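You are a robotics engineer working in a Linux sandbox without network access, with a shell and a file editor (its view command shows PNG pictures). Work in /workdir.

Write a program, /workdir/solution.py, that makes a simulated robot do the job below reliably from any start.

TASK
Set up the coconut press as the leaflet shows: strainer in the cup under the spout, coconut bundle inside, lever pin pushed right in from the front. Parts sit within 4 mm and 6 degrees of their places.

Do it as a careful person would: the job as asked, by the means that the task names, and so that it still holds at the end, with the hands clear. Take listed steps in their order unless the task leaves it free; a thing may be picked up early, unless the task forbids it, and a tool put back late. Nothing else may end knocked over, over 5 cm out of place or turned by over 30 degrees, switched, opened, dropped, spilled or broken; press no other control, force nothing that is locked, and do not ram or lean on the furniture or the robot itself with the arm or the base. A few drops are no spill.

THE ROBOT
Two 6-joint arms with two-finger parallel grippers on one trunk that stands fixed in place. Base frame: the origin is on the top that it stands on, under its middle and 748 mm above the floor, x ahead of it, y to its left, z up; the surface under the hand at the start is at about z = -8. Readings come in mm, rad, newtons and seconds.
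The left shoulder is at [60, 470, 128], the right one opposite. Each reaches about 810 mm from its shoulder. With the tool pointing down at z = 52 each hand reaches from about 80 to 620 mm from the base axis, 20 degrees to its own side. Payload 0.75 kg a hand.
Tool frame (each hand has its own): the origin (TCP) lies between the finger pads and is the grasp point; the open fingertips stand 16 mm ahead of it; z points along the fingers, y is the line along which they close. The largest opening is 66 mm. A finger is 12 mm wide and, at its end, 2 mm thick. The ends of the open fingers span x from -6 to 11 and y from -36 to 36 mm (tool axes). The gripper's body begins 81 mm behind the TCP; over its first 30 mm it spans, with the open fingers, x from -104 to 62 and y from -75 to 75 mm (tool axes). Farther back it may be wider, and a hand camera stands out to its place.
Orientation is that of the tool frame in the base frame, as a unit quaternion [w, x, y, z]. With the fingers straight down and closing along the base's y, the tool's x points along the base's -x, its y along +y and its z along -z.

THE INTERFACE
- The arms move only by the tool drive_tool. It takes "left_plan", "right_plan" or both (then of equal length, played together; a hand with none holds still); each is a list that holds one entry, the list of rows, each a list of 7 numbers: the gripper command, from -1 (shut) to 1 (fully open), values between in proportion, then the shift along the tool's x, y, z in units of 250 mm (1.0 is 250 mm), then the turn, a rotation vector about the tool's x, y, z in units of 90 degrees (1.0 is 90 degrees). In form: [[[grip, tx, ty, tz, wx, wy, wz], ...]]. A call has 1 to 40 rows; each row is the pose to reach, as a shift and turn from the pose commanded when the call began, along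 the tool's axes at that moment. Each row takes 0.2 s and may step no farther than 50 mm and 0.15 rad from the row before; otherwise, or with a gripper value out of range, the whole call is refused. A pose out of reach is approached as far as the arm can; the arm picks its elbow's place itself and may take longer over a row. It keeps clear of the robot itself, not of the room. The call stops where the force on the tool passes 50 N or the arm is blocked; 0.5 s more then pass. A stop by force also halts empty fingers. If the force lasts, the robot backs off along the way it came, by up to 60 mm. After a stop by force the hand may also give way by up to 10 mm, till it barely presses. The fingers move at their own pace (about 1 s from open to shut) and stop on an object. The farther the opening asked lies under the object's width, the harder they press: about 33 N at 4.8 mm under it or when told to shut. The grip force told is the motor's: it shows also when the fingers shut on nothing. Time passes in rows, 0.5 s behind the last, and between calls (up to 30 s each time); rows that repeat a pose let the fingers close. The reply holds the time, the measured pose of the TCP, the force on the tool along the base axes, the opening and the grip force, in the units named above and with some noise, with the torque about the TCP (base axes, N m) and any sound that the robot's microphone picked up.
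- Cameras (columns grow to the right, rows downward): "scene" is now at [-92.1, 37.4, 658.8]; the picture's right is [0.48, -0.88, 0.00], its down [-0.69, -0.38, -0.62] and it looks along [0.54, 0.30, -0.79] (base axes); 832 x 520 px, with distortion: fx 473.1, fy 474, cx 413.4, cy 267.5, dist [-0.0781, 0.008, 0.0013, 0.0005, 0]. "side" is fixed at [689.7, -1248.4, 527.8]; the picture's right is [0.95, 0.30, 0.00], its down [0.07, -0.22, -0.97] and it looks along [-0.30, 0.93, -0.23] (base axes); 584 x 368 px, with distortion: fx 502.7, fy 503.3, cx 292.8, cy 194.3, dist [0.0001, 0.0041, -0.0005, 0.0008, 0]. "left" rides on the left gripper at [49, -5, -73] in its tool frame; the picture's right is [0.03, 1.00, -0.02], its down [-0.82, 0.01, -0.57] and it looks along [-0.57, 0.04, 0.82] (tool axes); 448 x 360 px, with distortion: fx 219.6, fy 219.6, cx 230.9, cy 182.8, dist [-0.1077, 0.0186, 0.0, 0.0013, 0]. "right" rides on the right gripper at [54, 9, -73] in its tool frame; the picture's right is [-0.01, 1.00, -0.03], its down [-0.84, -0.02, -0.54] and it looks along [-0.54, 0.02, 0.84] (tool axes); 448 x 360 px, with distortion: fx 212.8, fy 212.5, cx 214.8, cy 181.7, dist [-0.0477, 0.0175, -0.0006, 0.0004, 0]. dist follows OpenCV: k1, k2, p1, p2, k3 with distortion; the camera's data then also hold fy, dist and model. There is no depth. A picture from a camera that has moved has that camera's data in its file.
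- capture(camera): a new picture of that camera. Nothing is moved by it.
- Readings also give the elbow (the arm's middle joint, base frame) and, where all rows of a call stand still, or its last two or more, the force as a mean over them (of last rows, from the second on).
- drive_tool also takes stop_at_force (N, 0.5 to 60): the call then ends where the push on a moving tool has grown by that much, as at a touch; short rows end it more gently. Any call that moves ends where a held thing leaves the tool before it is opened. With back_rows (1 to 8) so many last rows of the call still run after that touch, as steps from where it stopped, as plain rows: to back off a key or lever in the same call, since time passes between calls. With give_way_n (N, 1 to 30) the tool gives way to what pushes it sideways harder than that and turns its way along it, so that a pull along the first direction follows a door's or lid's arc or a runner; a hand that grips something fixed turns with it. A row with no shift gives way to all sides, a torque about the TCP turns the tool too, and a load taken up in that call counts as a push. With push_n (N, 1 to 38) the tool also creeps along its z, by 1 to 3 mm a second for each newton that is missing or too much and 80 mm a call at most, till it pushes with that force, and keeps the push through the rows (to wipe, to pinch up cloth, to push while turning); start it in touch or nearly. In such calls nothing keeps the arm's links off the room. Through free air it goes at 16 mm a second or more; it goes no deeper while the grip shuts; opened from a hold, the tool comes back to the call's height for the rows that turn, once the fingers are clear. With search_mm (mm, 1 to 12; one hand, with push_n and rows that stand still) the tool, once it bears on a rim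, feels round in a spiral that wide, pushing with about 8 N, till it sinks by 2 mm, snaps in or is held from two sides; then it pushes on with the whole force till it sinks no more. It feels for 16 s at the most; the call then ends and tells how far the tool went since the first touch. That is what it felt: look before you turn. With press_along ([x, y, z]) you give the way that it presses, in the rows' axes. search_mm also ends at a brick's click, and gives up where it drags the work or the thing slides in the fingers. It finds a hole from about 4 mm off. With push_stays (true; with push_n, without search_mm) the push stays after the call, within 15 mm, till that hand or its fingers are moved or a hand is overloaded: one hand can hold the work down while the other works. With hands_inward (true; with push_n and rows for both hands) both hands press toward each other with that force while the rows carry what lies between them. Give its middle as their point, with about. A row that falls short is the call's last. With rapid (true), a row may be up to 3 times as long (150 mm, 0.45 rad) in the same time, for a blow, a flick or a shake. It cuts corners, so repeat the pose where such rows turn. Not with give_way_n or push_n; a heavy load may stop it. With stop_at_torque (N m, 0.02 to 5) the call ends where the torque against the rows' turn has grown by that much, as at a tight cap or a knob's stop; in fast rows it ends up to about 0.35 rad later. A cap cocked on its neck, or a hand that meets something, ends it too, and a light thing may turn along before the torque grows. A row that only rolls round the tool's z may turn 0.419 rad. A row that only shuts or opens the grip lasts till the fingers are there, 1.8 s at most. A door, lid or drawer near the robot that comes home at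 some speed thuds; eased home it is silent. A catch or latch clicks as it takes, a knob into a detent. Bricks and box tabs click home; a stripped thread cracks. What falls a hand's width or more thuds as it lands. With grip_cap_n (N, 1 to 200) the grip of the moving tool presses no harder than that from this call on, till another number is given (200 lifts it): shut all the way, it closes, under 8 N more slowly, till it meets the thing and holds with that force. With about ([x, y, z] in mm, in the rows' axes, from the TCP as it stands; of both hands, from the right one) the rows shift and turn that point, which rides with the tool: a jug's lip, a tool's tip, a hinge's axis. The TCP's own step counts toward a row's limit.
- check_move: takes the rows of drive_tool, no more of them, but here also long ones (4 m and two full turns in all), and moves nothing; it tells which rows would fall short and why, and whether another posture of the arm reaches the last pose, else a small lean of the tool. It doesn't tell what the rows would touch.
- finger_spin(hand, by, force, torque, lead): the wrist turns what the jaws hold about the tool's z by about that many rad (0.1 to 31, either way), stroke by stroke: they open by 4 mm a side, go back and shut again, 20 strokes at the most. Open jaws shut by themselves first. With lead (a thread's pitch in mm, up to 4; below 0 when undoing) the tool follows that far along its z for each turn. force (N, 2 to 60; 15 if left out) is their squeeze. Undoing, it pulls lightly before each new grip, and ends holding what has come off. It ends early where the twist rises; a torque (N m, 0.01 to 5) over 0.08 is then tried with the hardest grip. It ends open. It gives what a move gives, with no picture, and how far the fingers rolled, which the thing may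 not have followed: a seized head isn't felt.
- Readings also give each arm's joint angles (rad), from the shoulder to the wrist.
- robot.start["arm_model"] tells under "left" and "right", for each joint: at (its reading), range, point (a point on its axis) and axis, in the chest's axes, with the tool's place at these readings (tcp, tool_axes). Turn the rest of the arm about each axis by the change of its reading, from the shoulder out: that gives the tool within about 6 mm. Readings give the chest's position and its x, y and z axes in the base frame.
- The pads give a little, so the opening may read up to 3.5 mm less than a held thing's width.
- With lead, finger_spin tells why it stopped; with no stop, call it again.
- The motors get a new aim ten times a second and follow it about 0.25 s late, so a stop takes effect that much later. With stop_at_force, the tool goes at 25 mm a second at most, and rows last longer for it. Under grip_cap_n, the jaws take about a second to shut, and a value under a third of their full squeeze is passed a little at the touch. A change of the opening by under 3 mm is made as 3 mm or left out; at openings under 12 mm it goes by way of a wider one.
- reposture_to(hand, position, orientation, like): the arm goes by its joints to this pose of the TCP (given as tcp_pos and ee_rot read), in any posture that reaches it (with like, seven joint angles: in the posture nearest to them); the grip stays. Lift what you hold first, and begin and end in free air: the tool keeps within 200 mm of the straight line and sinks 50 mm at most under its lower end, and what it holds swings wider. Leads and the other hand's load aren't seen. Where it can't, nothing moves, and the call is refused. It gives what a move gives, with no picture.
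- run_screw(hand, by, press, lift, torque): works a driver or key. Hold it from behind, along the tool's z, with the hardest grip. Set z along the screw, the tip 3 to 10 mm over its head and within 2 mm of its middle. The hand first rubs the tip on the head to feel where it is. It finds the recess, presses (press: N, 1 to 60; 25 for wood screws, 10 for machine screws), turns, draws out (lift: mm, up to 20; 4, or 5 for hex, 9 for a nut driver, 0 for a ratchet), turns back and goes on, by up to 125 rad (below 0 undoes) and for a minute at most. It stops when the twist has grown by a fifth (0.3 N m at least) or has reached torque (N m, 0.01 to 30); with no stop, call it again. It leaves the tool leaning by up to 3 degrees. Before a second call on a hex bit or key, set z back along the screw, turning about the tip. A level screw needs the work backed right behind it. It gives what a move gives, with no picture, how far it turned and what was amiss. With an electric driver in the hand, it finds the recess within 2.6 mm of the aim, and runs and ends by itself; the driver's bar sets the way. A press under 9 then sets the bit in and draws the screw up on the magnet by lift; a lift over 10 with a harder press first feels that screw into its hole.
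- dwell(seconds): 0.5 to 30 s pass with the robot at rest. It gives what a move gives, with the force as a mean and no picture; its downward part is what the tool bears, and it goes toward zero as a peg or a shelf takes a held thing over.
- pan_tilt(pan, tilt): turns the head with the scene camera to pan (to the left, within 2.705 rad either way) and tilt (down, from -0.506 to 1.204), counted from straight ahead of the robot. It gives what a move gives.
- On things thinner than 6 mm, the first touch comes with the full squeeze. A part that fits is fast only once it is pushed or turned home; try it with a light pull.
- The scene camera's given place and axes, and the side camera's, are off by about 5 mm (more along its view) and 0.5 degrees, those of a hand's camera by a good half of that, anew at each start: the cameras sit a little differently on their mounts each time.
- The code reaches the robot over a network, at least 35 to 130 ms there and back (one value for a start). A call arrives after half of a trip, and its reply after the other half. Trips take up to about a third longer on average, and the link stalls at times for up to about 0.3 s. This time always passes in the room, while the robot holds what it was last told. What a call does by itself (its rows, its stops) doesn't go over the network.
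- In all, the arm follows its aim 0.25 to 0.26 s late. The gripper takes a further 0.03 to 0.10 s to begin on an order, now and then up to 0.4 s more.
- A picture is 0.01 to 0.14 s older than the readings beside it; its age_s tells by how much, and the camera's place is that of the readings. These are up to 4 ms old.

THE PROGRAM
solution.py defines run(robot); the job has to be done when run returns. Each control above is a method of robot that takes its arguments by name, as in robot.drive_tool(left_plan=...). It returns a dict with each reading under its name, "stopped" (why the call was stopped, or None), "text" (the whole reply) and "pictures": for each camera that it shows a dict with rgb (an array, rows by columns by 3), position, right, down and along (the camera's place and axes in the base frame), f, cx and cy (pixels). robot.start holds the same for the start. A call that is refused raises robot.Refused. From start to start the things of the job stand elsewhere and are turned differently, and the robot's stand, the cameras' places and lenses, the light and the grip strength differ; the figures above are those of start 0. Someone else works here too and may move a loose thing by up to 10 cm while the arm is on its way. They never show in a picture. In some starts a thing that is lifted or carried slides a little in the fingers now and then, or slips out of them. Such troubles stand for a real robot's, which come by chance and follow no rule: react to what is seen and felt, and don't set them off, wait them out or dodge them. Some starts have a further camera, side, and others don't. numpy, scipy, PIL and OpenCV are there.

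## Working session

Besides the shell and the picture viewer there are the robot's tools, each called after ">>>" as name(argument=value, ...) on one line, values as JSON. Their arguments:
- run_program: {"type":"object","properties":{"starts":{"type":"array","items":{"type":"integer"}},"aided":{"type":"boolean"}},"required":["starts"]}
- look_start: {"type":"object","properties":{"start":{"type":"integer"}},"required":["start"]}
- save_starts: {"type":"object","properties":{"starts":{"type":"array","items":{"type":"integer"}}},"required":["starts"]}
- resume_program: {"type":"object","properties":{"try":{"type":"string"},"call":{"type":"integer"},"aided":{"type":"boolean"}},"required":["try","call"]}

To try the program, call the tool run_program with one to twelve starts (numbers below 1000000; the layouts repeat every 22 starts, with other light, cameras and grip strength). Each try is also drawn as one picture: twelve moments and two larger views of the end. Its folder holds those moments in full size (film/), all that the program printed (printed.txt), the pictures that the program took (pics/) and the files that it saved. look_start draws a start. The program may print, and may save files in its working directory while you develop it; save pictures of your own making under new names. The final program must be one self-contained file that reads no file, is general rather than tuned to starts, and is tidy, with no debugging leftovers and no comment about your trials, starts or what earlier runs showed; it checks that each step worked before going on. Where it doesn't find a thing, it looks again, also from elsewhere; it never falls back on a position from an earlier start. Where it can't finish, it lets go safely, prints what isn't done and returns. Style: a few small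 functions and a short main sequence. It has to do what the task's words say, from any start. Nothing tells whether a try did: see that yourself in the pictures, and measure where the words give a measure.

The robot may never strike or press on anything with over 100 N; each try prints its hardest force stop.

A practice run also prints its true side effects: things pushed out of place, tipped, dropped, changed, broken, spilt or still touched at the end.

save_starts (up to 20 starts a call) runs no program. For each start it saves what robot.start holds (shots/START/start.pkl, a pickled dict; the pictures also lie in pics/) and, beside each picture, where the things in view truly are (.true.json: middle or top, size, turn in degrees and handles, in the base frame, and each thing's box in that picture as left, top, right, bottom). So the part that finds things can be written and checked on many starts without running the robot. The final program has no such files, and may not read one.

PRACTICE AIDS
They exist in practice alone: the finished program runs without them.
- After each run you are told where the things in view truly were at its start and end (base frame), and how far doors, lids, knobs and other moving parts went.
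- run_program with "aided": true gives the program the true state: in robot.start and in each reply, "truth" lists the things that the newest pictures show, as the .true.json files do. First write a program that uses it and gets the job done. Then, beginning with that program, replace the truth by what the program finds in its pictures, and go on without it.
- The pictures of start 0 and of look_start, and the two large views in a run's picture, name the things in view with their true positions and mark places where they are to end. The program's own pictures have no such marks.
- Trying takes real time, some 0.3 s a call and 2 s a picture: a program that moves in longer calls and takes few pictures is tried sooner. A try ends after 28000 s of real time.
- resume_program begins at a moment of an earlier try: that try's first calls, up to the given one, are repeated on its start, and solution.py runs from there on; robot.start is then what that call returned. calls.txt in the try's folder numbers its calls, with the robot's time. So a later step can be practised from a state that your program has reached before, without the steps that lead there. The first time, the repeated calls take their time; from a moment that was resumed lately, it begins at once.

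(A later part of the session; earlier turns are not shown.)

```bash
cd /workdir; cat src/e_fit.py src/f_find.py src/g_hand.py
```

```text
# ---------------------------------------------------------------- fitting a thing's edges to pictures

OFFSETS = np.arange(-160, 161) * 0.25


def edge_evidence(view, thing, others, pivot, reach, most):
    """For each visible edge point: where the picture has edges across it, and how it moves with the pose."""
    pitch = norm(thing.hull.mean(0) - view.eye) / view.focal[0] * 3
    points, tangents, _ = thing.edges(view.eye, max(pitch, min(np.ptp(thing.hull, axis=0).max(), reach) / 60))
    seen = RANDOM.permutation(np.flatnonzero(view.sees(points, others) & (norm(points - pivot[:3, 3], axis=1) < reach)))[:most]
    if len(seen) < 5:
        return np.zeros((0, len(OFFSETS)), np.float32), np.zeros((0, 7))
    points, tangents = points[seen], tangents[seen]
    pixels = view.project(points)[0]
    along = unit(view.project(points + 0.1 * tangents)[0] - pixels)
    across = along[:, ::-1] * [1, -1]
    by_shift = np.stack([((view.project(points + 0.1 * axis)[0] - pixels) * across).sum(1) * 10 for axis in pivot[:3, :3].T], 1)
    arms = carry(inv(pivot), points)
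    slopes = np.c_[by_shift, np.radians(np.cross(arms, by_shift)), (arms * by_shift).sum(1)]
    line = pixels[:, None] + OFFSETS[:, None] * across[:, None]
    before, middle, after = (view.sample(line + k * along[:, None]) for k in (-1.2, 0, 1.2))
    rise = norm(ndimage.correlate1d(before + middle + after, [-1, -1, 0, 0, 0, 1, 1], 1), axis=2) / 7.5
    clean = np.maximum(rise - 0.5 * norm(after - before, axis=2) - 1, 0)
    return (rise == ndimage.maximum_filter1d(rise, 7, 1)) * clean / (clean + 4), slopes


def fit(thing, views, spread, others=(), pivot=None, reach=np.inf):
    """The thing moved onto its edges, and the share of them that the pictures confirm.

    `spread` tells how far it may be off: along and about the axes of `pivot`, and in relative size.
    Only the edges within `reach` of the pivot count.
    """
    spread = np.r_[spread, np.zeros(7 - len(spread))] + 1e-9
    pivot = thing.pose if pivot is None else pivot
    total, width, support = np.zeros(7), spread, 0.0
    for _ in range(3):
        evidence = [edge_evidence(view, thing, others, pivot, reach, 5000 // len(views)) for view in views]
        peaks, slopes = map(np.vstack, zip(*evidence))
        if len(peaks) < 12:
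            return thing, 0.0
        step, rows = np.zeros(7), np.arange(len(peaks), dtype=np.float32)
        trials = RANDOM.normal(size=(500, 7)) * width
        for _ in range(7):
            blur = np.clip(0.4 * (trials @ slopes[::5].T).std(0).mean(), 0.6, 2.5)
            ridge = cv2.GaussianBlur(peaks, (0, 1), 4 * blur) * 10 * blur
            columns = ((trials @ slopes.T - OFFSETS[0]) * 4).astype(np.float32)
            shares = cv2.remap(np.minimum(ridge, 1).astype(np.float32), columns, rows + 0 * columns, cv2.INTER_LINEAR).mean(1)
            best = np.argsort(0.004 * (((total + trials) / spread) ** 2).sum(1) - shares)[:25]
            step, support = trials[best[:10]].mean(0), shares[best[0]]
            mixes = RANDOM.normal(size=(225, 25)) / 4.5
            trials = np.vstack([trials[best], step + mixes @ (trials[best] - step)])
        moved = nudged(pivot, step)
        thing, pivot = thing.at(moved @ inv(pivot) @ thing.pose, step[6]), moved
        total, width = total + step, width * 0.4
    return thing, support


def track(thing, views, spread, others, pivot=None):
    """A fit near the expected pose, unless the pictures clearly show the thing farther off."""
    near, far = (fit(thing, views, np.multiply(spread, factor), others, pivot) for factor in (1, 3))
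    return far if far[1] > near[1] + 0.05 else near


# ---------------------------------------------------------------- finding things

# Log red/green, log blue/green and log green, less those of the table; the radius and height of that patch.
TINTS = {"press": (0.3, -0.05, -0.55, 30, 92), "cup": (-0.06, 0.15, -0.04, 24, 44), "strainer": (-0.53, -0.08, -0.2, 24, 22),
         "pan": (-0.08, 0.22, 0.1, 35, 15), "disc": (0.14, -0.5, 0.1, 22, 12), "sleeve": (-0.03, 0.07, -0.9, 24, 75),
         "bundle": (-0.04, 0.18, 0.36, 19, 32), "plunger": (0.15, -0.3, -0.35, 15, 20), "lever": (0.65, 0, -0.42, 5, 0),
         "pin": (0.15, -0.85, -0.23, 7, 0), "bottle": (0.3, 0.8, -0.9, 10, 191)}
TINT_SPREAD = np.float32([0.2, 0.45, 0.45])
CELL, LAYER, LAYERS, GRAIN = 2.0, 5.0, 56, np.float32(0.018)


def tint_of(rgb):
    return np.log(np.maximum(rgb, 0) + 8) @ np.array([[1, 0, 0], [-1, -1, 1], [0, 1, 0]], np.float32)


class Relief:
    """How high some things stand over the cells of an area of the table."""

    def __init__(self, things, table, area):
        self.table, self.corner, self.counts = table, area[0], 5 * ((area[1] - area[0]) / CELL // 5).astype(int)
        self.cells = np.arange(self.counts.prod())
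        self.places = np.c_[np.transpose(np.unravel_index(self.cells, self.counts)) * CELL + self.corner, table + 0 * self.cells]
        self.heights = np.zeros(len(self.cells), np.float32)
        for thing in things:
            self.add(thing)

    def add(self, thing):
        for piece in (Thing([solid], thing.pose, thing.size) for solid in thing.solids):
            low, high = piece.hull.min(0), piece.hull.max(0)
            under = np.flatnonzero(((self.places > low - 1) & (self.places < high + 1))[:, :2].all(1))
            for height in np.linspace(low[2], high[2], 16) - self.table:
                covered = under[piece.distance(self.places[under] + height * UP) < 0.7]
                self.heights[covered] = np.maximum(self.heights[covered], height)

    def steps(self, offsets):
        return np.round(offsets[..., :2] / CELL).astype(int) @ [self.counts[1], 1]

    def under(self, points):
        return self.heights.take(self.steps(points[:, :2] - self.corner), mode="clip")

    def rests(self, cells, points):
        """How high the origin of some points is, over each cell, when they are let down onto the relief."""
        return np.max([self.heights.take(cells + self.steps(point), mode="clip") - np.float32(point[2]) for point in points], 0)


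class Sweep:
    """Pictures laid onto level layers over the table: what lies in such a layer agrees between them."""

    def __init__(self, views, table_tints, relief, steep):
        """Nothing can lie where the relief `steep` rises."""
        self.views, self.table_tints, self.relief, self.open, self.laid = views, table_tints, relief, steep.heights < 25, set()
        self.edges, self.tints = (np.zeros((LAYERS, len(relief.cells), depth), np.int8) for depth in (6, 4))

    def lay(self, layer):
        """The mean and the faintest tint, and the mean edge direction (at twice its angle) times the powers of the rays' slant."""
        counts, edges, tints, faintest, seen_by = self.relief.counts, 0, 0, 2, np.float32(0.01)
        grid = self.relief.places.reshape(*counts, 3)[2::5, 2::5] + layer * LAYER * UP
        for view in self.views:
            rays = view.eye - grid
            maps = view.project(grid)[0], rays[..., :2] / np.maximum(rays[..., 2:], 1), view.sees(grid.reshape(-1, 3))
            pixels, slant, seen = (cv2.resize(np.float32(m).reshape(*grid.shape[:2], -1), counts[::-1]) for m in maps)
            laid, slant = view.sample(pixels, cv2.INTER_LINEAR), slant[..., 0] - 1j * slant[..., 1]
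            seen = (seen > 0.9) & (abs(slant) < 2.5)
            edge = ((cv2.Sobel(laid, -1, 0, 1) + 1j * cv2.Sobel(laid, -1, 1, 0)) ** 2) @ np.ones(3, np.float32)
            edge *= seen / (abs(edge) + 2500)
            edges, seen_by = edges + np.dstack([edge, edge * slant, edge * slant ** 2]), seen_by + seen[..., None]
            tint = cv2.blur(tint_of(laid) - self.table_tints[view.camera], (5, 5))
            tints = tints + seen[..., None] * tint
            faintest = np.minimum(faintest, np.where(seen, norm(tint / TINT_SPREAD, axis=2), 2))
        tints = np.dstack([tints / seen_by, faintest[..., None] * (seen_by > 2.5)])
        for field, mean in ((self.edges, np.complex64(edges / (seen_by + 0.7)).view(np.float32)), (self.tints, tints)):
            field[layer] = np.clip(np.round(mean / GRAIN), -127, 127).reshape(field.shape[1:])
        self.laid.add(layer)

    def read(self, field, cells, heights):
        layers = np.clip(np.round(heights / LAYER), 0, LAYERS - 1).astype(int)
        for layer in set(range(layers.min(), layers.max() + 1)) - self.laid:
            self.lay(layer)
        return field.reshape(-1, field.shape[2]).take(cells + layers * field.shape[1], 0, mode="clip") * GRAIN

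    def agreement(self, cells, heights, points, tangents):
        """How well some edges match, with their origin at these heights over the cells."""
        total, chosen = np.zeros(len(cells)), RANDOM.permutation(len(points))[:60]
        for point, (x, y, z) in zip(points[chosen], tangents[chosen]):
            powers = np.complex64([(x - 1j * y) ** 2, -2 * z * (x - 1j * y), z ** 2]).conj().view(np.float32)
            edges = self.read(self.edges, cells + self.relief.steps(point), heights + point[2])
            total -= np.maximum(np.einsum("ij,j", edges, powers), -0.6)
        return total / max(len(chosen), 1)

    def likeness(self, name, height, upright=True):
        """For each cell, how nearly the tint at this height is that of the thing; tumbled, it catches any light."""
        *tint, radius, _ = TINTS[name]
        layer = self.read(self.tints, self.relief.cells, np.array(height)).reshape(*self.relief.counts, 4)
        patches = cv2.blur(layer, (radius, radius)).reshape(-1, 4)
        unlike = (patches[:, :3] - tint) / TINT_SPREAD * [1, 1, 1 if upright else 0.2]
        return 0.3 / (1 + (unlike ** 2).sum(1)) * (1 if upright else np.minimum(patches[:, 3] / 0.5, 1))

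    def standing(self, name, size):
        """Guesses at where a thing stands upright on the bare table."""
        thing = Thing(SHAPES[name], size=size)
        thing = thing.at(shift(z=-thing.hull[:, 2].min()))
        points, tangents, _ = thing.edges(OVERHEAD, 4)
        level = abs(tangents[:, 2]) < 0.3
        rings = level & (abs((points * tangents).sum(1)) < 0.01) & (name not in ("lever", "pin"))
        cells = self.relief.cells[self.relief.heights < 5]
        likeness = self.likeness(name, carry(thing.frame, TINTS[name][-1] * UP)[2])[cells]
        roundness = self.agreement(cells, 0, points[rings], tangents[rings])
        best = np.argsort(-likeness - roundness)[:3000]
        cells, likeness, scores, yaws = cells[best], likeness[best], roundness[best], np.zeros(len(best))
        points, tangents = points[level & ~rings], tangents[level & ~rings]
        if len(points) > 10:
            yaws = np.arange(0, 360, 250 / norm(points[:, :2], axis=1).max())
            turned = np.array([self.agreement(cells, 0, *carry(turn(z=yaw), [points, tangents])) for yaw in yaws])
            scores, yaws = (scores + turned.max(0)) / (1 + rings.any()), yaws[turned.argmax(0)]
        places = self.relief.places[cells]
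        return [Guess(thing.at(shift(*places[k]) @ turn(z=yaws[k]) @ thing.pose), scores[k], likeness[k])
                for k in peaks(scores + likeness, places, 4)]

    def tumbled(self, name, size, last):
        """Guesses at where a thing has come to lie, any way up and on anything, since it was `last` seen."""
        relief, heights = self.relief, np.arange(0, LAYER * LAYERS, 10)
        cells = relief.cells.reshape(relief.counts)[::2, ::2].ravel()
        likeness = np.array([(self.likeness(name, height, False) * self.open)[cells] for height in heights])
        likeness /= 1 + (norm((relief.places[cells] - last.place)[:, :2], axis=1) / 300) ** 2
        above = heights[:, None] - relief.heights[cells]
        best = np.argsort(-(likeness * ((above > 0) & (above < 50))).max(0))[:300 if TINTS[name][3] < 10 else 3000]
        cells, likeness, guesses = cells[best], likeness[:, best], []
        for stance in stances(name, heading(last.pose[:, 0])):
            thing = Thing(SHAPES[name], stance @ shift(z=-0.55 * TINTS[name][-1]), size)
            rests = relief.rests(cells, thing.wires[::len(thing.wires) // 120 + 1])
            scores = self.agreement(cells, rests, *thing.edges(OVERHEAD, 5)[:2])
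            like = likeness[np.clip(rests / 10 + 0.5, 0, len(heights) - 1).astype(int), np.arange(len(cells))]
            for k in peaks(scores + like, relief.places[cells], 3):
                guesses.append(Guess(thing.at(shift(*relief.places[cells[k]] + rests[k] * UP) @ thing.pose), scores[k], like[k]))
        marks = np.array([carry(guess.thing.pose, 30 * np.eye(3)).ravel() for guess in guesses])
        return [guesses[k] for k in peaks(np.array([guess.merit for guess in guesses]), marks, 40)]


class Guess(NamedTuple):
    thing: Thing
    support: float
    likeness: float

    @property
    def merit(self):
        return self.support + self.likeness


NOTHING = Guess(None, 0, 0)


def peaks(scores, places, count):
    """Which are the best scores that lie apart from each other."""
    for _ in range(count):
        yield scores.argmax()
        scores = np.where(norm(places - places[scores.argmax()], axis=1) < 25, -1, scores)


def stances(name, yaw):
    """The ways that a part may be turned after a fall."""
    def leans(tilts):
        return [turn(z=way) @ turn(y=tilt) @ turn(z=-way) for tilt in tilts
                for way in np.linspace(0, 360, 1 + int(36 * np.sin(np.radians(tilt))), endpoint=False)]

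    if name == "lever":
        yaws, tilts = range(-30, 31, 3), [turn(y=k * (2.5 + 0.7 * abs(k))) @ turn(x=roll) for k in range(-7, 8) for roll in (0, 90)]
    elif name == "pin":
        yaws, tilts = range(0, 360, 10), [turn(y=pitch) for pitch in (0, 10, -10, 22, -22, 36, -36, -90)]
    elif name == "pan":
        yaws, tilts = range(-45, 46, 15), leans((0, 10, 20, 30, 40, 50, 180))
    else:
        yaws, tilts = [0], leans(range(0, 91 if name in ("disc", "sleeve") else 181, 10))
    return [turn(z=yaw + change) @ tilt for change in yaws for tilt in tilts]


# ---------------------------------------------------------------- moving a hand

class Setback(Exception):
    """A step has not gone as it should."""


class Hand:
    """One arm. Poses and joint angles are the calibrated ones, unless they are called told."""

    def __init__(self, rig, side):
        self.rig, self.side = rig, side
        self.aim = links(side, self.told_joints - sag(self.told_joints))[2]
        self.bias, self.extra_play = np.zeros(6), np.zeros(6)
        self.grip, self.tip_error = 1.0, np.eye(4)
        self.holds, self.load = None, None

    @property
    def told_joints(self):
        return np.degrees(np.delete(self.rig.reading[self.side + "_joint angles"], 2)) * JOINT_SIGNS[self.side]

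    @property
    def width(self):
        return self.rig.reading[self.side + "_gripper_width"]

    @property
    def force(self):
        return np.array(self.rig.reading[self.side + "_wrist_force"])

    @property
    def offsets(self):
        return self.rig.calibration.errors(self.side)[1]

    @property
    def base(self):
        return shift(*self.rig.calibration.errors(self.side)[2])

    @property
    def joints(self):
        return self.told_joints + self.offsets

    @property
    def aimed_joints(self):
        return joints_for(self.side, self.aim) + self.offsets

    @property
    def tool(self):
        return self.frames(self.joints)[2]

    @property
    def held(self):
        return self.load.at(self.tool @ self.load.pose)

    def frames(self, joints):
        upper, fore, tool = self.base @ links(self.side, joints)
        return upper, fore, tool @ self.tip_error

    def joints_at(self, tool):
        return joints_for(self.side, inv(self.base) @ tool @ inv(self.tip_error))

    def joints_near(self, tool):
        return np.clip(self.joints_at(tool), *JOINT_RANGE)

    def between(self, waypoints, pace):
        """Joint angles along the waypoints, so close that the tool goes about `pace` mm from each to the next."""
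        steps = []
        for start, end in itertools.pairwise(waypoints):
            tools = [links(self.side, joints)[2] for joints in np.linspace(start, end, 5)]
            moves = np.array([step_between(*pair) for pair in itertools.pairwise(tools)])
            count = int(4 * max(norm(moves[:, :3], axis=1).max(), 4.5 * norm(moves[:, 3:], axis=1).max()) / pace) + 1
            steps += list(np.linspace(start, end, count + 1)[1:])
        return steps

    def send(self, poses, **options):
        rows = [[self.grip, *(step_between(self.aim, pose) / np.repeat([250, 90], 3)).tolist()] for pose in poses]
        try:
            reply = self.rig.reading = self.rig.robot.drive_tool(**{self.side + "_plan": [rows]}, **options)
        except self.rig.robot.Refused as refusal:
            raise Setback(f"a move of the {self.side} arm was refused: {refusal}") from refusal
        self.aim = poses[-1]
        if reply["stopped"] or "out of reach" in reply["text"]:
            self.aim, self.bias = links(self.side, self.told_joints)[2], np.zeros(6)
            self.rig.reading = self.rig.robot.dwell(seconds=1.5)
            raise Setback(f"the {self.side} arm was stopped: {reply['stopped'] or 'out of reach'}")

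    def drive(self, aims, pace):
        poses = [links(self.side, joints - self.offsets)[2] for joints in self.between([self.aimed_joints, *aims], pace)]
        poses += poses[-1:]
        for first in range(0, len(poses), 24):
            self.send(poses[first:first + 24])

    def follow(self, waypoints, pace=30.0):
        """Goes through joint angles, allowing for sag and friction."""
        way = np.clip(waypoints[-1] - [self.joints, *waypoints][-2], -1, 1)
        aims = [joints - sag(joints) + self.bias for joints in waypoints]
        self.drive([*aims[:-1], aims[-1] + way * play(waypoints[-1])], pace)

    def nudge(self, tool):
        """One step to a near pose; from how the joints follow, it learns the middle and width of their play."""
        before, wanted = self.joints, self.joints_at(tool)
        slack = np.maximum(play(wanted) + self.extra_play, 0.03)
        aim = wanted + slack * np.clip((wanted - before) / 0.1, -1, 1)
        self.drive([aim - sag(wanted) + self.bias], 8)
        trail, way = aim - self.joints, np.sign((self.joints - before).round(2))
        surprise = trail - np.where(way, way * slack, np.clip(trail, -slack, slack))
        self.bias = np.clip(self.bias + 0.4 * surprise, -1, 1)
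        self.extra_play = np.clip(self.extra_play + 0.1 * surprise * np.where(way, way, np.sign(trail)), -0.25, 0.25)

    def settle(self, tool, way, within, point=PAD):
        """Nudges the tool until a point that rides with it lies on its line along `way`."""
        for _ in range(8):
            aside = np.cross(carry(tool, point) - carry(self.tool, point), way)
            if norm(aside) < within and (abs(step_between(tool, self.tool)) < within * np.repeat([4, 1], 3)).all():
                break
            self.nudge(tool)

    def creep(self, tool, way, stride=4.0, force=24.0):
        """Feels along the line that ends at `tool`; returns how far short it is held up."""
        left, learnt = [(tool - self.tool)[:3, 3] @ way], []
        while left[-1] > 0.7 and len(left) < 20 + left[0] / 2:
            learnt.append((self.bias, self.extra_play))
            self.nudge(shift(*-way * max(left[-1] - stride, 0)) @ tool)
            left.append((tool - self.tool)[:3, 3] @ way)
            patience = 1 if -self.force @ way > force else 4
            if len(left) > patience and left[-1 - patience] - 1.5 < left[-1] < min(left) + 1.2:
                self.bias, self.extra_play = learnt[-4:][0]
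                break
        return left[-1]

    def open(self, width=66.0):
        self.grip = float(min(width, 66) / 33 - 1)
        self.send([self.aim] * 2)

    def shut(self, force):
        self.grip = -1.0
        self.send([self.aim] * 8, grip_cap_n=force)
```

```bash
cd /workdir; cat src/h_plan.py src/i_bench.py
```

```text
# ---------------------------------------------------------------- ways that keep clear

def fill(block, spacing):
    spans = [np.linspace(a, b, int((b - a) / spacing) + 2) for a, b in zip(block.hull.min(0), block.hull.max(0))]
    return list(itertools.product(*spans))


FINGER_POINTS = np.vstack([FINGER.hull, FINGER.edges(None, 8)[0]])
PALM_POINTS = np.vstack([fill(block, 20) for block in PALM])
FIXTURES = [Thing([solid]) for solid in (rod(54, -10, 45), rod(38, 0, 700, turn(y=-9.7)),
                                         *[box((-150, 168), (y - 107, y + 107), (-10, 8)) for y in (470, -470)],
                                         *[rod(100, 0, 150, shift(60, y)) for y in (470, -470)])]
AREA = np.array([[-60, -380], [710, 660]])


def finger_points(width):
    one = FINGER_POINTS + [0, width / 2, 0]
    return np.vstack([one, one * [1, -1, 1]])


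def gaps(points, radii, obstacles):
    """The least gap between some balls and each obstacle."""
    least, radii = np.full(len(obstacles), 40.0), np.broadcast_to(radii, len(points))
    for k, obstacle in enumerate(obstacles):
        near = np.maximum(obstacle.bounds[0] - points, points - obstacle.bounds[1]).max(1) - radii < 40
        if near.any():
            least[k] = min(40, (obstacle.distance(points[near]) - radii[near]).min())
    return least


def clearance(hand, joints, width, obstacles, load=None):
    """The gaps of the arm to the table and to each obstacle, and those of what it carries."""
    frames = hand.frames(joints)
    groups = [(carry(frames[2], finger_points(width)), 0), (carry(frames[2], PALM_POINTS), 5)]
    groups += [(carry(frames[k], np.linspace(low, high, 8)[:, None] * UP), radius + 5) for k, radius, low, high in ARM[1:]]
    points = np.vstack([group for group, _ in groups])
    radii = np.concatenate([np.full(len(group), radius) for group, radius in groups])
    carried = gaps(carry(frames[2], load.wires[::2]), 0, obstacles) if load else []
    return np.r_[(points[:, 2] - radii)[radii > 0].min() - hand.rig.table, gaps(points, radii, obstacles), carried]


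class Route:
    """Ways for a hand to a pose. A way bends at four points, each at a height, drawn inward and swung aside (mm)."""

    def __init__(self, hand, tool):
        self.hand, self.obstacles = hand, hand.rig.obstacles() + hand.rig.clutter
        self.direct = np.linspace(hand.joints, hand.joints_near(tool), 4)
        self.poses = [hand.frames(joints)[2] for joints in self.direct]
        self.ends = [(self.poses[k][:3, 3], self.gap(self.direct[k])) for k in (0, -1)]
        self.lowest = 115
        if hand.load:
            self.relief = Relief(self.obstacles, hand.rig.table, AREA)
            self.lowest = hand.tool[2, 3] - hand.held.hull[:, 2].min() + hand.rig.top_of_loose_parts() + 15

    def gap(self, joints):
        return clearance(self.hand, joints, self.hand.width, self.obstacles, self.hand.load)

    def waypoints(self, way):
        bends = []
        for pose, (height, inward, aside) in zip(self.poses, way):
            toward = unit((SHOULDERS[self.hand.side] - pose[:3, 3]) * [1, 1, 0])
            moved = shift(*inward * toward + (max(height, self.lowest) - pose[2, 3]) * UP) @ pose
            bends.append(self.hand.joints_near(moved) + np.eye(6)[0] * aside / 7)
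        return [self.direct[0], *bends, self.direct[-1]]

    def exposure(self, tools):
        """The way's length; it counts for more where the load is high up or over something."""
        rates = np.full(len(tools), 0.2)
        for k, tool in enumerate(tools if self.hand.load else []):
            points = carry(tool, self.hand.load.wires[::4])
            fall = points[:, 2].min() / 100
            rates[k] += 0.3 * fall + (1 + fall) * self.relief.under(points + 12 * unit(points - points.mean(0))).any()
        return norm(np.diff(np.array(tools)[:, :3, 3], axis=0), axis=1) @ rates[1:]

    def cost(self, way, enough):
        """The cost of a way, reckoned only until it is `enough`; how much closer to things it comes than is wanted, and than is safe."""
        steps = [self.direct[0], *self.hand.between(self.waypoints(way), 20)]
        tools = [self.hand.frames(joints)[2] for joints in steps]
        cost, close, unsafe = self.exposure(tools), 0, 0
        for k in RANDOM.permutation(len(steps)):
            if cost >= enough:
                break
            wanted = np.min([gap - 2 + 0.1 * norm(tools[k][:3, 3] - place) for place, gap in self.ends], 0).clip(max=22)
            gap = self.gap(steps[k])
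            cost += 20 * ((wanted - gap).clip(0) ** 2).sum()
            close, unsafe = max(close, *wanted - gap), max(unsafe, *(wanted - 7).clip(max=7) - gap)
        return cost, close, unsafe

    def best(self):
        least, best = (np.inf, np.inf, np.inf), None
        top = max(self.lowest, *[place[2] + 10 for place, _ in self.ends])
        for rise, *inward in sorted(itertools.product(range(0, 290, 35), (0, 70, 140), (0, 70, 140)), key=sum):
            way = np.c_[np.full(4, top + rise), np.linspace(*inward, 4), np.zeros(4)]
            if least[1] > 1 and (cost := self.cost(way, least[0]))[0] < least[0]:
                least, best = cost, way
        for _ in range(300):
            change = RANDOM.normal(size=(4, 3)) * RANDOM.choice([10, 30, 80]) * (RANDOM.random((4, 1)) < 0.4)
            way = best + change * [[1, 0.4, 0.4], [1, 1, 1], [1, 1, 1], [1, 1, 1]]
            if change.any() and (self.hand.load or least[1] > 1) and (cost := self.cost(way, least[0]))[0] < least[0]:
                least, best = cost, way
        if least[2] > 0:
            raise Setback(f"no free way for the {self.hand.side} arm")
        return self.waypoints(best)[1:]


def travel(hand, tool):
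    hand.follow(Route(hand, tool).best(), 22 if hand.load else 30)


def tightness(room):
    return np.inf if room < -3.5 else 12 / (max(room, 1) + 1) + 6 * max(1 - room, 0)


def effort(hand, tool, width, obstacles, approach, margin=0.0):
    """How awkward it is to come to this pose from `approach` away, for things in the way and for the joints."""
    postures = [hand.joints_at(shift(*approach * share) @ tool) for share in (0, 0.5, 1)]
    spare = min(((joints - JOINT_RANGE) * [[1], [-1]]).min() for joints in postures)
    strain, crowding = tightness(spare - margin) / 2 + (postures[0][5] / 150) ** 2 + (postures[0][3] / 60) ** 2, 0
    for joints in postures:
        if np.isfinite(strain + crowding):
            crowding = max(crowding, tightness(clearance(hand, joints, width, obstacles).min() - margin))
    return strain + crowding


# ---------------------------------------------------------------- what stands where

# x, y, z, yaw, pitch and roll of the tool for the first look round, and for resting out of the way.
LOOKOUTS = {"left": [(470, 500, 265, -25, -10, 0), (300, 530, 260, -60, 0, 25), (230, 400, 260, -100, -20, -15),
                     (190, 280, 260, 40, 0, 0), (190, 190, 280, -10, 30, -20), (330, 130, 305, -10, 0, 0),
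                     (430, 260, 300, -100, -5, 10), (340, 340, 270, -30, -20, 0)],
            "right": [(410, -200, 290, 60, -5, 0), (400, -140, 305, 110, 15, -20), (290, -90, 305, 15, 0, 20),
                      (170, -130, 280, 100, -20, 0), (180, -150, 270, 30, 25, -10), (260, -250, 265, 50, 0, 0)]}
RESTS = {"left": (240, 640, 290, 40), "right": (270, -500, 300, 0)}
NEIGHBOURS = np.array([(595, 1100), (-800, -245)])  # the stretches of y where other work is laid out
SURE = 0.33


def tool_pose(x, y, z, *angles):
    return shift(x, y, z) @ pointing(*angles)


class Rig:
    """The robot, and what it knows of the things before it."""

    def __init__(self, robot):
        self.robot, self.reading, self.calibration = robot, robot.start, Calibration()
        self.hands = {side: Hand(self, side) for side in SHOULDERS}
        self.things, self.last_seen, self.table_tints = {}, {}, {}
        self.failed_grasps, self.lookout_shift = [], np.eye(4)
        self.clutter = []  # generous outlines of what is not part of the job

    @property
    def size(self):
        return self.things["press"].size

    @property
    def table(self):
        return self.calibration.table

    def mounted(self):
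        """The press and the parts that are on it."""
        return ["press"] + [name for name in PARTS if name in self.things and self.things[name].hull[:, 2].min() > self.table + 12]

    def top_of_loose_parts(self):
        return max([self.table] + [thing.hull[:, 2].max() for thing in self.others("leaflet", "bottle", *self.mounted())])

    def lose(self, name):
        if name in self.things:
            self.last_seen[name] = self.things.pop(name)

    def others(self, *names):
        return [thing for name, thing in self.things.items() if name not in names]

    def obstacles(self, *names):
        return FIXTURES + self.others(*names)

    def look(self, camera):
        own = self.hands.get(camera)
        view = View(camera, self.robot.capture(camera=camera)["pictures"][camera], own and own.told_joints)
        view.pose = self.calibration.correct(view)
        view.arms = [(hand, hand.told_joints, hand.width) for hand in self.hands.values()]
        self.mask(view)
        return view

    def mask(self, view):
        view.robot_solids = []
        for hand, joints, width in view.arms:
            frames = hand.frames(joints + hand.offsets)
            view.robot_solids += fingers(frames[2], width) + ([] if hand.side == view.camera else arm_solids(frames))

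    def gaze(self, place):
        """A picture by the head's camera."""
        tilt = np.arctan2(660 - place[2], np.hypot(place[0] + 110, place[1]))
        self.reading = self.robot.pan_tilt(pan=float(np.arctan2(place[1], place[0] + 110)), tilt=float(min(tilt, 1.2)))
        return self.look("scene")

    def resting(self, hand):
        return norm(hand.tool[:3, 3] - RESTS[hand.side][:3]) < 50 and not hand.holds

    def rest(self, but=None):
        for side, hand in self.hands.items():
            if hand is not but and not self.resting(hand):
                travel(hand, tool_pose(*RESTS[side]))

    def sweep(self, views, area=AREA):
        reliefs = [Relief(self.obstacles(*but), self.table, area) for but in ([], ["press", *PARTS])]
        return Sweep(views, self.table_tints, *reliefs)


def look_round(rig):
    """Pictures of the whole table; the next ones will be taken from elsewhere."""
    views, aside = [], rig.lookout_shift
    rig.lookout_shift = shift(*RANDOM.uniform((-25, -40, 0), (0, 40, 25)))
    for side, hand in rig.hands.items():
        for lookout in LOOKOUTS[side]:
            travel(hand, aside @ tool_pose(*lookout))
            views.append(rig.look(side))
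        rig.rest()
    return views + [rig.gaze(place) for place in carry(aside, [(290, 250, 0), (230, 0, 0)])]


def calibrate(rig, views):
    calibration = Calibration()
    for view in views:
        view.pose = calibration.correct(view)
        calibration.add(view)
    if len(calibration.pairs) < 200 or calibration.solve((30, 20, 10, 6, 4, 3, 2, 1.5, 1.2, 1, 0.7, 0.6, 0.6)) > 0.7:
        raise Setback("the pictures don't agree")
    rig.calibration = calibration
    for side, hand in rig.hands.items():
        own = [view for view in views if view.camera == side]
        errors = []
        for view in own:
            tool, view.robot_solids = hand.frames(view.joints + hand.offsets)[2], []
            tips = fit(Thing(fingers(np.eye(4), 66, FINGERTIP), tool), [view], (1, 1, 1))[0]
            errors.append(carry(inv(tool), tips.place))
        hand.tip_error = hand.tip_error @ shift(*np.median(errors, 0))
    top = np.c_[RANDOM.uniform((100, -200), (500, 550), (2000, 2)), np.full(2000, rig.table)]
    for view in views:
        rig.mask(view)
    for camera in Calibration.FIRST:
        colours = [view.sample(view.project(top[view.sees(top)])[0][None])[0] for view in views if view.camera == camera]
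        rig.table_tints[camera] = np.median(tint_of(np.vstack(colours)), 0)


def find_leaflet(rig):
    """A wedge round the points that lie in the largest slanted plane; the leaflets in line with it and the wall behind."""
    points = rig.calibration.points[rig.calibration.points[:, 2] > 15]
    triples = points[RANDOM.integers(len(points), size=(300, 3))]
    normals = unit(np.cross(triples[:, 1] - triples[:, 0], triples[:, 2] - triples[:, 0]))
    within = (abs(normals @ points.T - (normals * triples[:, 0]).sum(1)[:, None]) < 3) & normals.any(1)[:, None]
    points = points[within[within.sum(1).argmax()]]
    points = points[norm(points - np.median(points, 0), axis=1) < 330]
    normal = np.linalg.svd(points - points.mean(0), full_matrices=False)[2][2]
    normal *= np.sign(normal[2])
    pose = shift(*points.mean(0)) @ turn(z=heading(-normal))
    across = carry(inv(pose), points)[:, 1]
    sides = min(across.min() - 15, across.max() - 425), max(across.max() + 15, across.min() + 425)
    foot, top = np.array([0, 285]) + rig.table - pose[2, 3]
    lean = normal[2] / norm(normal[:2])
    section = (foot * lean, foot), (top * lean, top), (top * lean + 50, foot)
    own, *beside = [Block([(x, y, z) for x, z in section for y in ys]) for ys in (sides, *NEIGHBOURS - pose[1, 3])]
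    return Thing([own], pose), Thing([*beside, box(top * lean + np.array([75, 300]), (-1000, 1000), (foot, 900))], pose @ shift(-20))


def find_clutter(sweep):
    """Prisms over whatever else is not of the table's colour."""
    relief = sweep.relief
    known = ndimage.maximum_filter(relief.heights.reshape(relief.counts), 15).ravel() > 0
    strange = sweep.read(sweep.tints, relief.cells, np.array(10))[:, 3] * ~known
    patches = ndimage.label(strange.reshape(relief.counts) > 0.8)[0].ravel()
    for patch in np.unique(patches[strange > 1.15]):
        cells = relief.places[patches == patch, :2]
        middle, sides, angle = cv2.minAreaRect(np.float32(cells))
        corners = cv2.boxPoints((middle, np.add(sides, 10), angle))
        if len(cells) > 15:
            yield Thing([Block([(x, y, relief.table + z) for x, y in corners for z in (0, min(max(sides) + 15, 70))])])


def confirm(rig, name, views, guesses, spread):
    """The best of some guesses once they are fitted to the pictures, if these bear it out."""
    fitted = [Guess(*fit(guess.thing, views, spread, rig.others(name)), guess.likeness) for guess in guesses]
    return max((guess for guess in fitted if guess.support > SURE and guess.likeness > 0.08), key=lambda guess: guess.merit, default=NOTHING)


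def find_standing(rig, name, sweep, sizes):
    guesses = sorted((guess for size in sizes for guess in sweep.standing(name, size)), key=lambda guess: -guess.merit)
    if found := confirm(rig, name, sweep.views, guesses[:4], (3, 3, 1.5, 0, 0, 2, 0.015 * (len(sizes) > 1))).thing:
        rig.things[name] = found
        sweep.relief.add(found)


def survey(rig):
    views = look_round(rig)
    calibrate(rig, views)
    sweep = rig.sweep(views)
    find_standing(rig, "press", sweep, (0.93, 0.97, 1.01, 1.05))
    if "press" not in rig.things:
        raise Setback("the press is not to be seen")
    rig.things["leaflet"], backdrop = find_leaflet(rig)
    sweep.relief.add(rig.things["leaflet"])
    for name in PARTS:
        find_standing(rig, name, sweep, [rig.size])
    find_standing(rig, "bottle", sweep, [1.0])
    sweep.relief.add(backdrop)
    rig.clutter = [backdrop, *find_clutter(sweep)]


def look_at(rig, place, count=4):
    """Pictures of a place from several sides, by the nearer hand and by the head."""
    hand = min(rig.hands.values(), key=lambda hand: norm(place - SHOULDERS[hand.side]))
    rig.rest(but=hand)
    stands = [shift(*place) @ pointing(yaw, pitch) @ shift(40, 0, -distance)
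              for yaw, pitch, distance in itertools.product(range(0, 360, 30), (-15, 0, 15), (170, 230, 290))]
    stands = [tool for tool in stands if np.isfinite(effort(hand, tool, 66, rig.obstacles() + rig.clutter, 10 * UP, 15))]
    views, visited = [], [place + 300 * UP]
    for _ in stands[:count]:
        travel(hand, max(stands, key=lambda tool: norm(visited - tool[:3, 3], axis=1).min() - 0.5 * norm(tool[:3, 3] - place)))
        hand.open()
        visited.append(hand.tool[:3, 3])
        views.append(rig.look(hand.side))
    return views + [rig.gaze(place)]


def check_press(rig, views, but=(), focus=None):
    """Measures the press anew, most exactly round `focus`; what is on it and beside it goes along."""
    group = [name for name in rig.mounted() if name not in but]
    others = rig.others(*group)
    whole = Thing([rig.things[name] for name in group])
    whole, support = track(whole, views, (1.5, 1.5, 1, 0, 0, 0.3), others, rig.things["press"].pose)
    if focus is not None:
        closer, borne_out = fit(whole, views, (0.9, 0.9, 0.4), others, shift(*focus), 42 * rig.size)
        whole = closer if borne_out > SURE else whole
    if support > 0.7 * SURE:
        for name, thing in list(rig.things.items()):
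            if whole.distance(thing.hull).min() < 40:
                pose = whole.pose @ thing.pose
                pose[2, 3] = pose[2, 3] if name in [*group, *but] else thing.place[2]
                rig.things[name] = thing.at(pose)


def identify(rig, name, sweep, last):
    """The likeliest pose of a part, if any; upright on the table, unless another fits clearly better."""
    found = confirm(rig, name, sweep.views, sweep.standing(name, rig.size), (3, 3, 1.5, 0, 0, 2))
    if found.merit < 0.75 or name == "lever":
        guesses = sweep.tumbled(name, rig.size, last or rig.things["press"]) + [Guess(last, 0, 0.25)] * bool(last)
        other = confirm(rig, name, sweep.views, guesses, (3, 3, 3, 5, 5, 5))
        return other if other.merit > found.merit + 0.08 else found
    return found


def search(rig, name):
    """Looks for a part round where it was last seen and, unless it is plainly there, all over the table."""
    last, found = rig.last_seen.get(name), NOTHING
    if last:
        middle = last.hull.mean(0)[:2] if name != "lever" else carry(last.frame, [70, 0, 0])[:2]
        views = look_at(rig, np.r_[middle, min(last.place[2], 70)])
        check_press(rig, views)
        found = identify(rig, name, rig.sweep(views, np.clip([middle - 260, middle + 260], *AREA)), last)
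    if found.merit < 0.62:
        rig.rest()
        found = max(found, identify(rig, name, rig.sweep(look_round(rig)), last), key=lambda guess: guess.merit)
    if not found.thing:
        raise Setback(f"the {name} is not to be seen")
    rig.things[name] = found.thing
```

```bash
cd /workdir; cat src/j_task.py
```

```text
# ---------------------------------------------------------------- how each part is taken and where it goes

class Part(NamedTuple):
    host: str        # what it goes onto
    seat: tuple      # its origin from the host's, in the press's axes
    depth: float     # how far it travels between first touch and release
    pinch: tuple     # where the pads take it
    width: float     # its thickness there
    slack: float     # how much wider the fingers open to let it go
    force: float     # the grip that it bears (N)


PARTS = {"cup": Part("press", (-98.3, 0, 22), 6, (0, 0, 37), 58, 10, 12),
         "strainer": Part("cup", (0, 0, 36), 12, (0, 0, 20), 59, 10, 12),
         "pan": Part("press", (0, 0, 92), 7, (0, 44.8, 16), 2.5, 10, 40),
         "disc": Part("pan", (0, 0, 4), 7, (0, 0, 10), 58, 5, 20),
         "sleeve": Part("disc", (0, 0, 0), 12, (0, 31.5, 62), 2.2, 10, 40),
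         "bundle": Part("sleeve", (0, 0, 12), 19, (0, 0, 27), 53, 8, 4),
         "plunger": Part("sleeve", (0, 0, 51.5), 23, (0, 0, 41), 32, 10, 25),
         "lever": Part("press", (-89.7, 0, 218), 29, (97, 0, 0), 22, 10, 40),
         "pin": Part("press", (100.3, -30.8, 218), 45, (-2, 0, 0), 21, 14, 40)}
ROUND = ("cup", "strainer", "disc", "sleeve", "bundle", "plunger")
SPINS = [turn(z=angle) for angle in range(0, 360, 15)]
BUNDLE_FALL = 44.5
BETWEEN_ARMS = np.array([220, 10, 0])


class Goal(NamedTuple):
    pose: np.ndarray   # where the part is let go
    way: np.ndarray    # the direction from which it comes
    depth: float
    on_press: bool
    lean: np.ndarray = np.eye(4)   # for a fallen part that can't be turned quite upright at one go


class Move(NamedTuple):
    effort: float
    hand: Hand = None
    twist: np.ndarray = None   # the part as the fingers hold it, from the part as it lies
    grip: np.ndarray = None    # the tool, from the part as the fingers hold it
    goal: Goal = None
    spin: np.ndarray = None    # the part at its goal, from the goal


def symmetries(thing, name):
    """The changes of a part's pose after which it fits the same."""
    if name in ("lever", "pin"):
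        return [turn(x=angle) for angle in range(0, 360, 15 if name == "pin" else 180)]
    if name in ("disc", "sleeve") and tilt_of(thing.pose) > 60:
        return SPINS + [shift(z=thing.solids[0].high * thing.size) @ turn(x=180) @ spin for spin in SPINS]
    return SPINS if name in ROUND else SPINS[:1]


def seat_of(rig, name):
    part, press = PARTS[name], rig.things["press"]
    seat = shift(*rig.things[part.host].place - press.place) @ press.pose @ shift(*np.multiply(part.seat, rig.size))
    return seat @ turn(z=90) if name == "pin" else seat


def goal_of(rig, name):
    seat = seat_of(rig, name)
    way = -seat[:3, 0] if name == "pin" else UP
    return Goal(shift(z=BUNDLE_FALL * rig.size * (name == "bundle")) @ seat, way, PARTS[name].depth * rig.size, True)


def lead_of(rig, name):
    """The point of a part that first meets what it goes into."""
    return np.multiply({"lever": (190, 0, -14), "pin": (58, 0, 0)}.get(name, (0, 0, 0)), rig.size)


def entered(rig, name):
    """Whether a part lies on the line along which it goes in."""
    goal = goal_of(rig, name)
    return norm(np.cross(rig.things[name].place - goal.pose[:3, 3], goal.way)) < 12


def seated(rig, name):
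    if name not in rig.things or PARTS[name].host not in rig.things:
        return False
    off = inv(seat_of(rig, name)) @ rig.things[name].pose
    slant = tilt_of(off) if name in ROUND else norm(turn_of(off)) if name != "pin" else 0
    leeway = 3 if name == "bundle" else 1
    return norm(off[:3, 3]) < 3.8 * leeway and slant < 4.5 * leeway


def opening(rig, name, slack=14):
    return min(66, PARTS[name].width * rig.size + slack)


def grips(rig, name, square):
    """Ways to take a part: the drawback, the tool's pose from the part's, and how the closing fingers move the part.

    Beside something the fingers may lean, stand aside or take it higher; leaning, they don't hold it `square`.
    """
    pinch = np.array(PARTS[name].pinch)
    holds = [(0, shift(*pinch * [1, side, 1] * rig.size)) for side in {1, -1 if pinch[1] else 1}]
    pitches, dodges = (0, 12, -12, 24, -24, 35, -35, 45, -45), [(0, 0, 0)]
    if name == "pan":
        holds = [(0, spin @ hold) for _, hold in holds for spin in SPINS if (spin @ hold)[0, 3] > -35]
    elif name == "lever":
        holds = [(abs(x) / 10 + abs(roll) / 20, shift(x) @ holds[0][1] @ turn(x=roll)) for x in (0, -24, 24, 48) for roll in (0, 90)]
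        pitches, dodges = pitches[:5], dodges + [(0, 3, 7)] + ([] if square else [(7, 3, 8), (14, 2, 7), (21, 1, 5)])
    elif name in ROUND and name != "sleeve" and not square:
        pitches += tuple(pitch * side for pitch in (55, 65, 80, 95, 120, 140) for side in (1, -1))
        dodges += [(0, 0, -5)]
    elif name == "pin":
        holds += [] if square else [(0.5, holds[0][1] @ turn(z=180))]
        pitches, dodges = (25, 15, 35) if square else pitches, dodges + [(0, 3, 2), (0, 5, 4)]
    dodges = {(lean * side, aside * side, higher) for lean, aside, higher in dodges for side in (1, -1)}
    ways = []
    for (drawback, hold), pitch, (lean, aside, higher) in itertools.product(holds, pitches, dodges):
        slant, shallow = abs(pitch - pitches[0]), 6 * (name == "sleeve" and abs(pitch) > 30)
        ways.append((drawback + min((slant / 17) ** 2, slant / 6) + (lean / 10) ** 2 + abs(higher) / 4,
                     hold @ shift(z=higher + shallow) @ pointing(0, pitch, lean) @ shift(*-PAD), shift(y=-aside)))
    return sorted(ways, key=lambda way: way[0])


def delivery(rig, name, thing, hand, grip, goal):
    """The effort of bringing a part to its goal with this grip, and the easiest of its like poses there."""
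    width, obstacles, approach = opening(rig, name, 2), rig.obstacles(name), (goal.depth + 25) * goal.way
    spins = [spin @ goal.lean for spin in symmetries(thing.at(goal.pose), name)]
    return min(((effort(hand, goal.pose @ spin @ grip, width, obstacles, approach), spin) for spin in spins), key=lambda choice: choice[0])


def plan(rig, name, thing, goal):
    """The easiest move of a part to a goal."""
    best, width = Move(np.inf), opening(rig, name)
    for (drawback, grip, slide), hand in itertools.product(grips(rig, name, goal.on_press), rig.hands.values()):
        giving, given = 0, None
        for twist in (spin @ slide for spin in symmetries(thing, name)):
            tool = thing.pose @ twist @ grip
            too_low = carry(tool, finger_points(width))[:, 2].min() < thing.hull[:, 2].min()
            if tool[2, 2] < -0.45 and not too_low and drawback + giving + 1 < best.effort:
                total = drawback + effort(hand, tool, width, rig.obstacles(name), -50 * tool[:3, 2])
                total += 6 * sum(other is hand and norm(step_between(tool, failed)) < 22 for other, failed in rig.failed_grasps)
                if total < best.effort:
                    total += max(0, *10 - clearance(hand, hand.joints_at(tool), width, rig.clutter)) / 2.5
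                    giving, given = (giving, given) if giving else delivery(rig, name, thing, hand, grip, goal)
                    best = min(best, Move(total + giving, hand, twist, grip, goal, given), key=lambda move: move.effort)
    return best


def free_spots(rig, name, near):
    """Goals on the table with room round them, the nearest first."""
    thing = Thing(SHAPES[name], size=rig.size)
    places = np.array(list(itertools.product(range(100, 460, 20), range(-120, 560, 20), [rig.table - thing.hull[:, 2].min()])))
    offered = [1000 * UP]
    for place in places[np.argsort(norm(places - near, axis=1))]:
        for yaw in ([0] if name in ROUND else [0, 90, 45, -90]) if norm(offered - place, axis=1).min() > 50 else []:
            pose = shift(*place) @ turn(z=yaw - 90 * (name != "pin"))
            if gaps(carry(pose, thing.wires), 0, rig.obstacles(name) + rig.clutter).min() > 28:
                offered.append(place)
                yield Goal(pose, UP, 2, False)


def next_move(rig, name):
    """The move to the part's seat if that is easy, else to a spot on the table from which it is."""
    thing, seat = rig.things[name], goal_of(rig, name)
    best = plan(rig, name, thing, seat)
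    for patience, spot in zip(range(12, 60, 4), free_spots(rig, name, BETWEEN_ARMS)):
        if best.effort < patience:
            break
        move = plan(rig, name, thing, spot)
        if move.effort + 5 < best.effort:
            move = move._replace(effort=move.effort + plan(rig, name, thing.at(spot.pose), seat).effort + 3)
            best = min(best, move, key=lambda move: move.effort)
    return best if best.hand else righting(rig, name)


def righting(rig, name):
    """The move that puts a fallen part down as nearly upright as may be."""
    for angle in (28, -28, 60, -60, 85, -85) if name in ROUND else ():
        lean = shift(z=-Thing(SHAPES[name], turn(y=angle), rig.size).hull[:, 2].min()) @ turn(y=angle)
        for spot in itertools.islice(free_spots(rig, name, rig.things[name].place), 6):
            if (move := plan(rig, name, rig.things[name], spot._replace(lean=lean))).hand:
                return move
    rig.lose(name)
    raise Setback(f"the {name} can't be taken as it lies")
```

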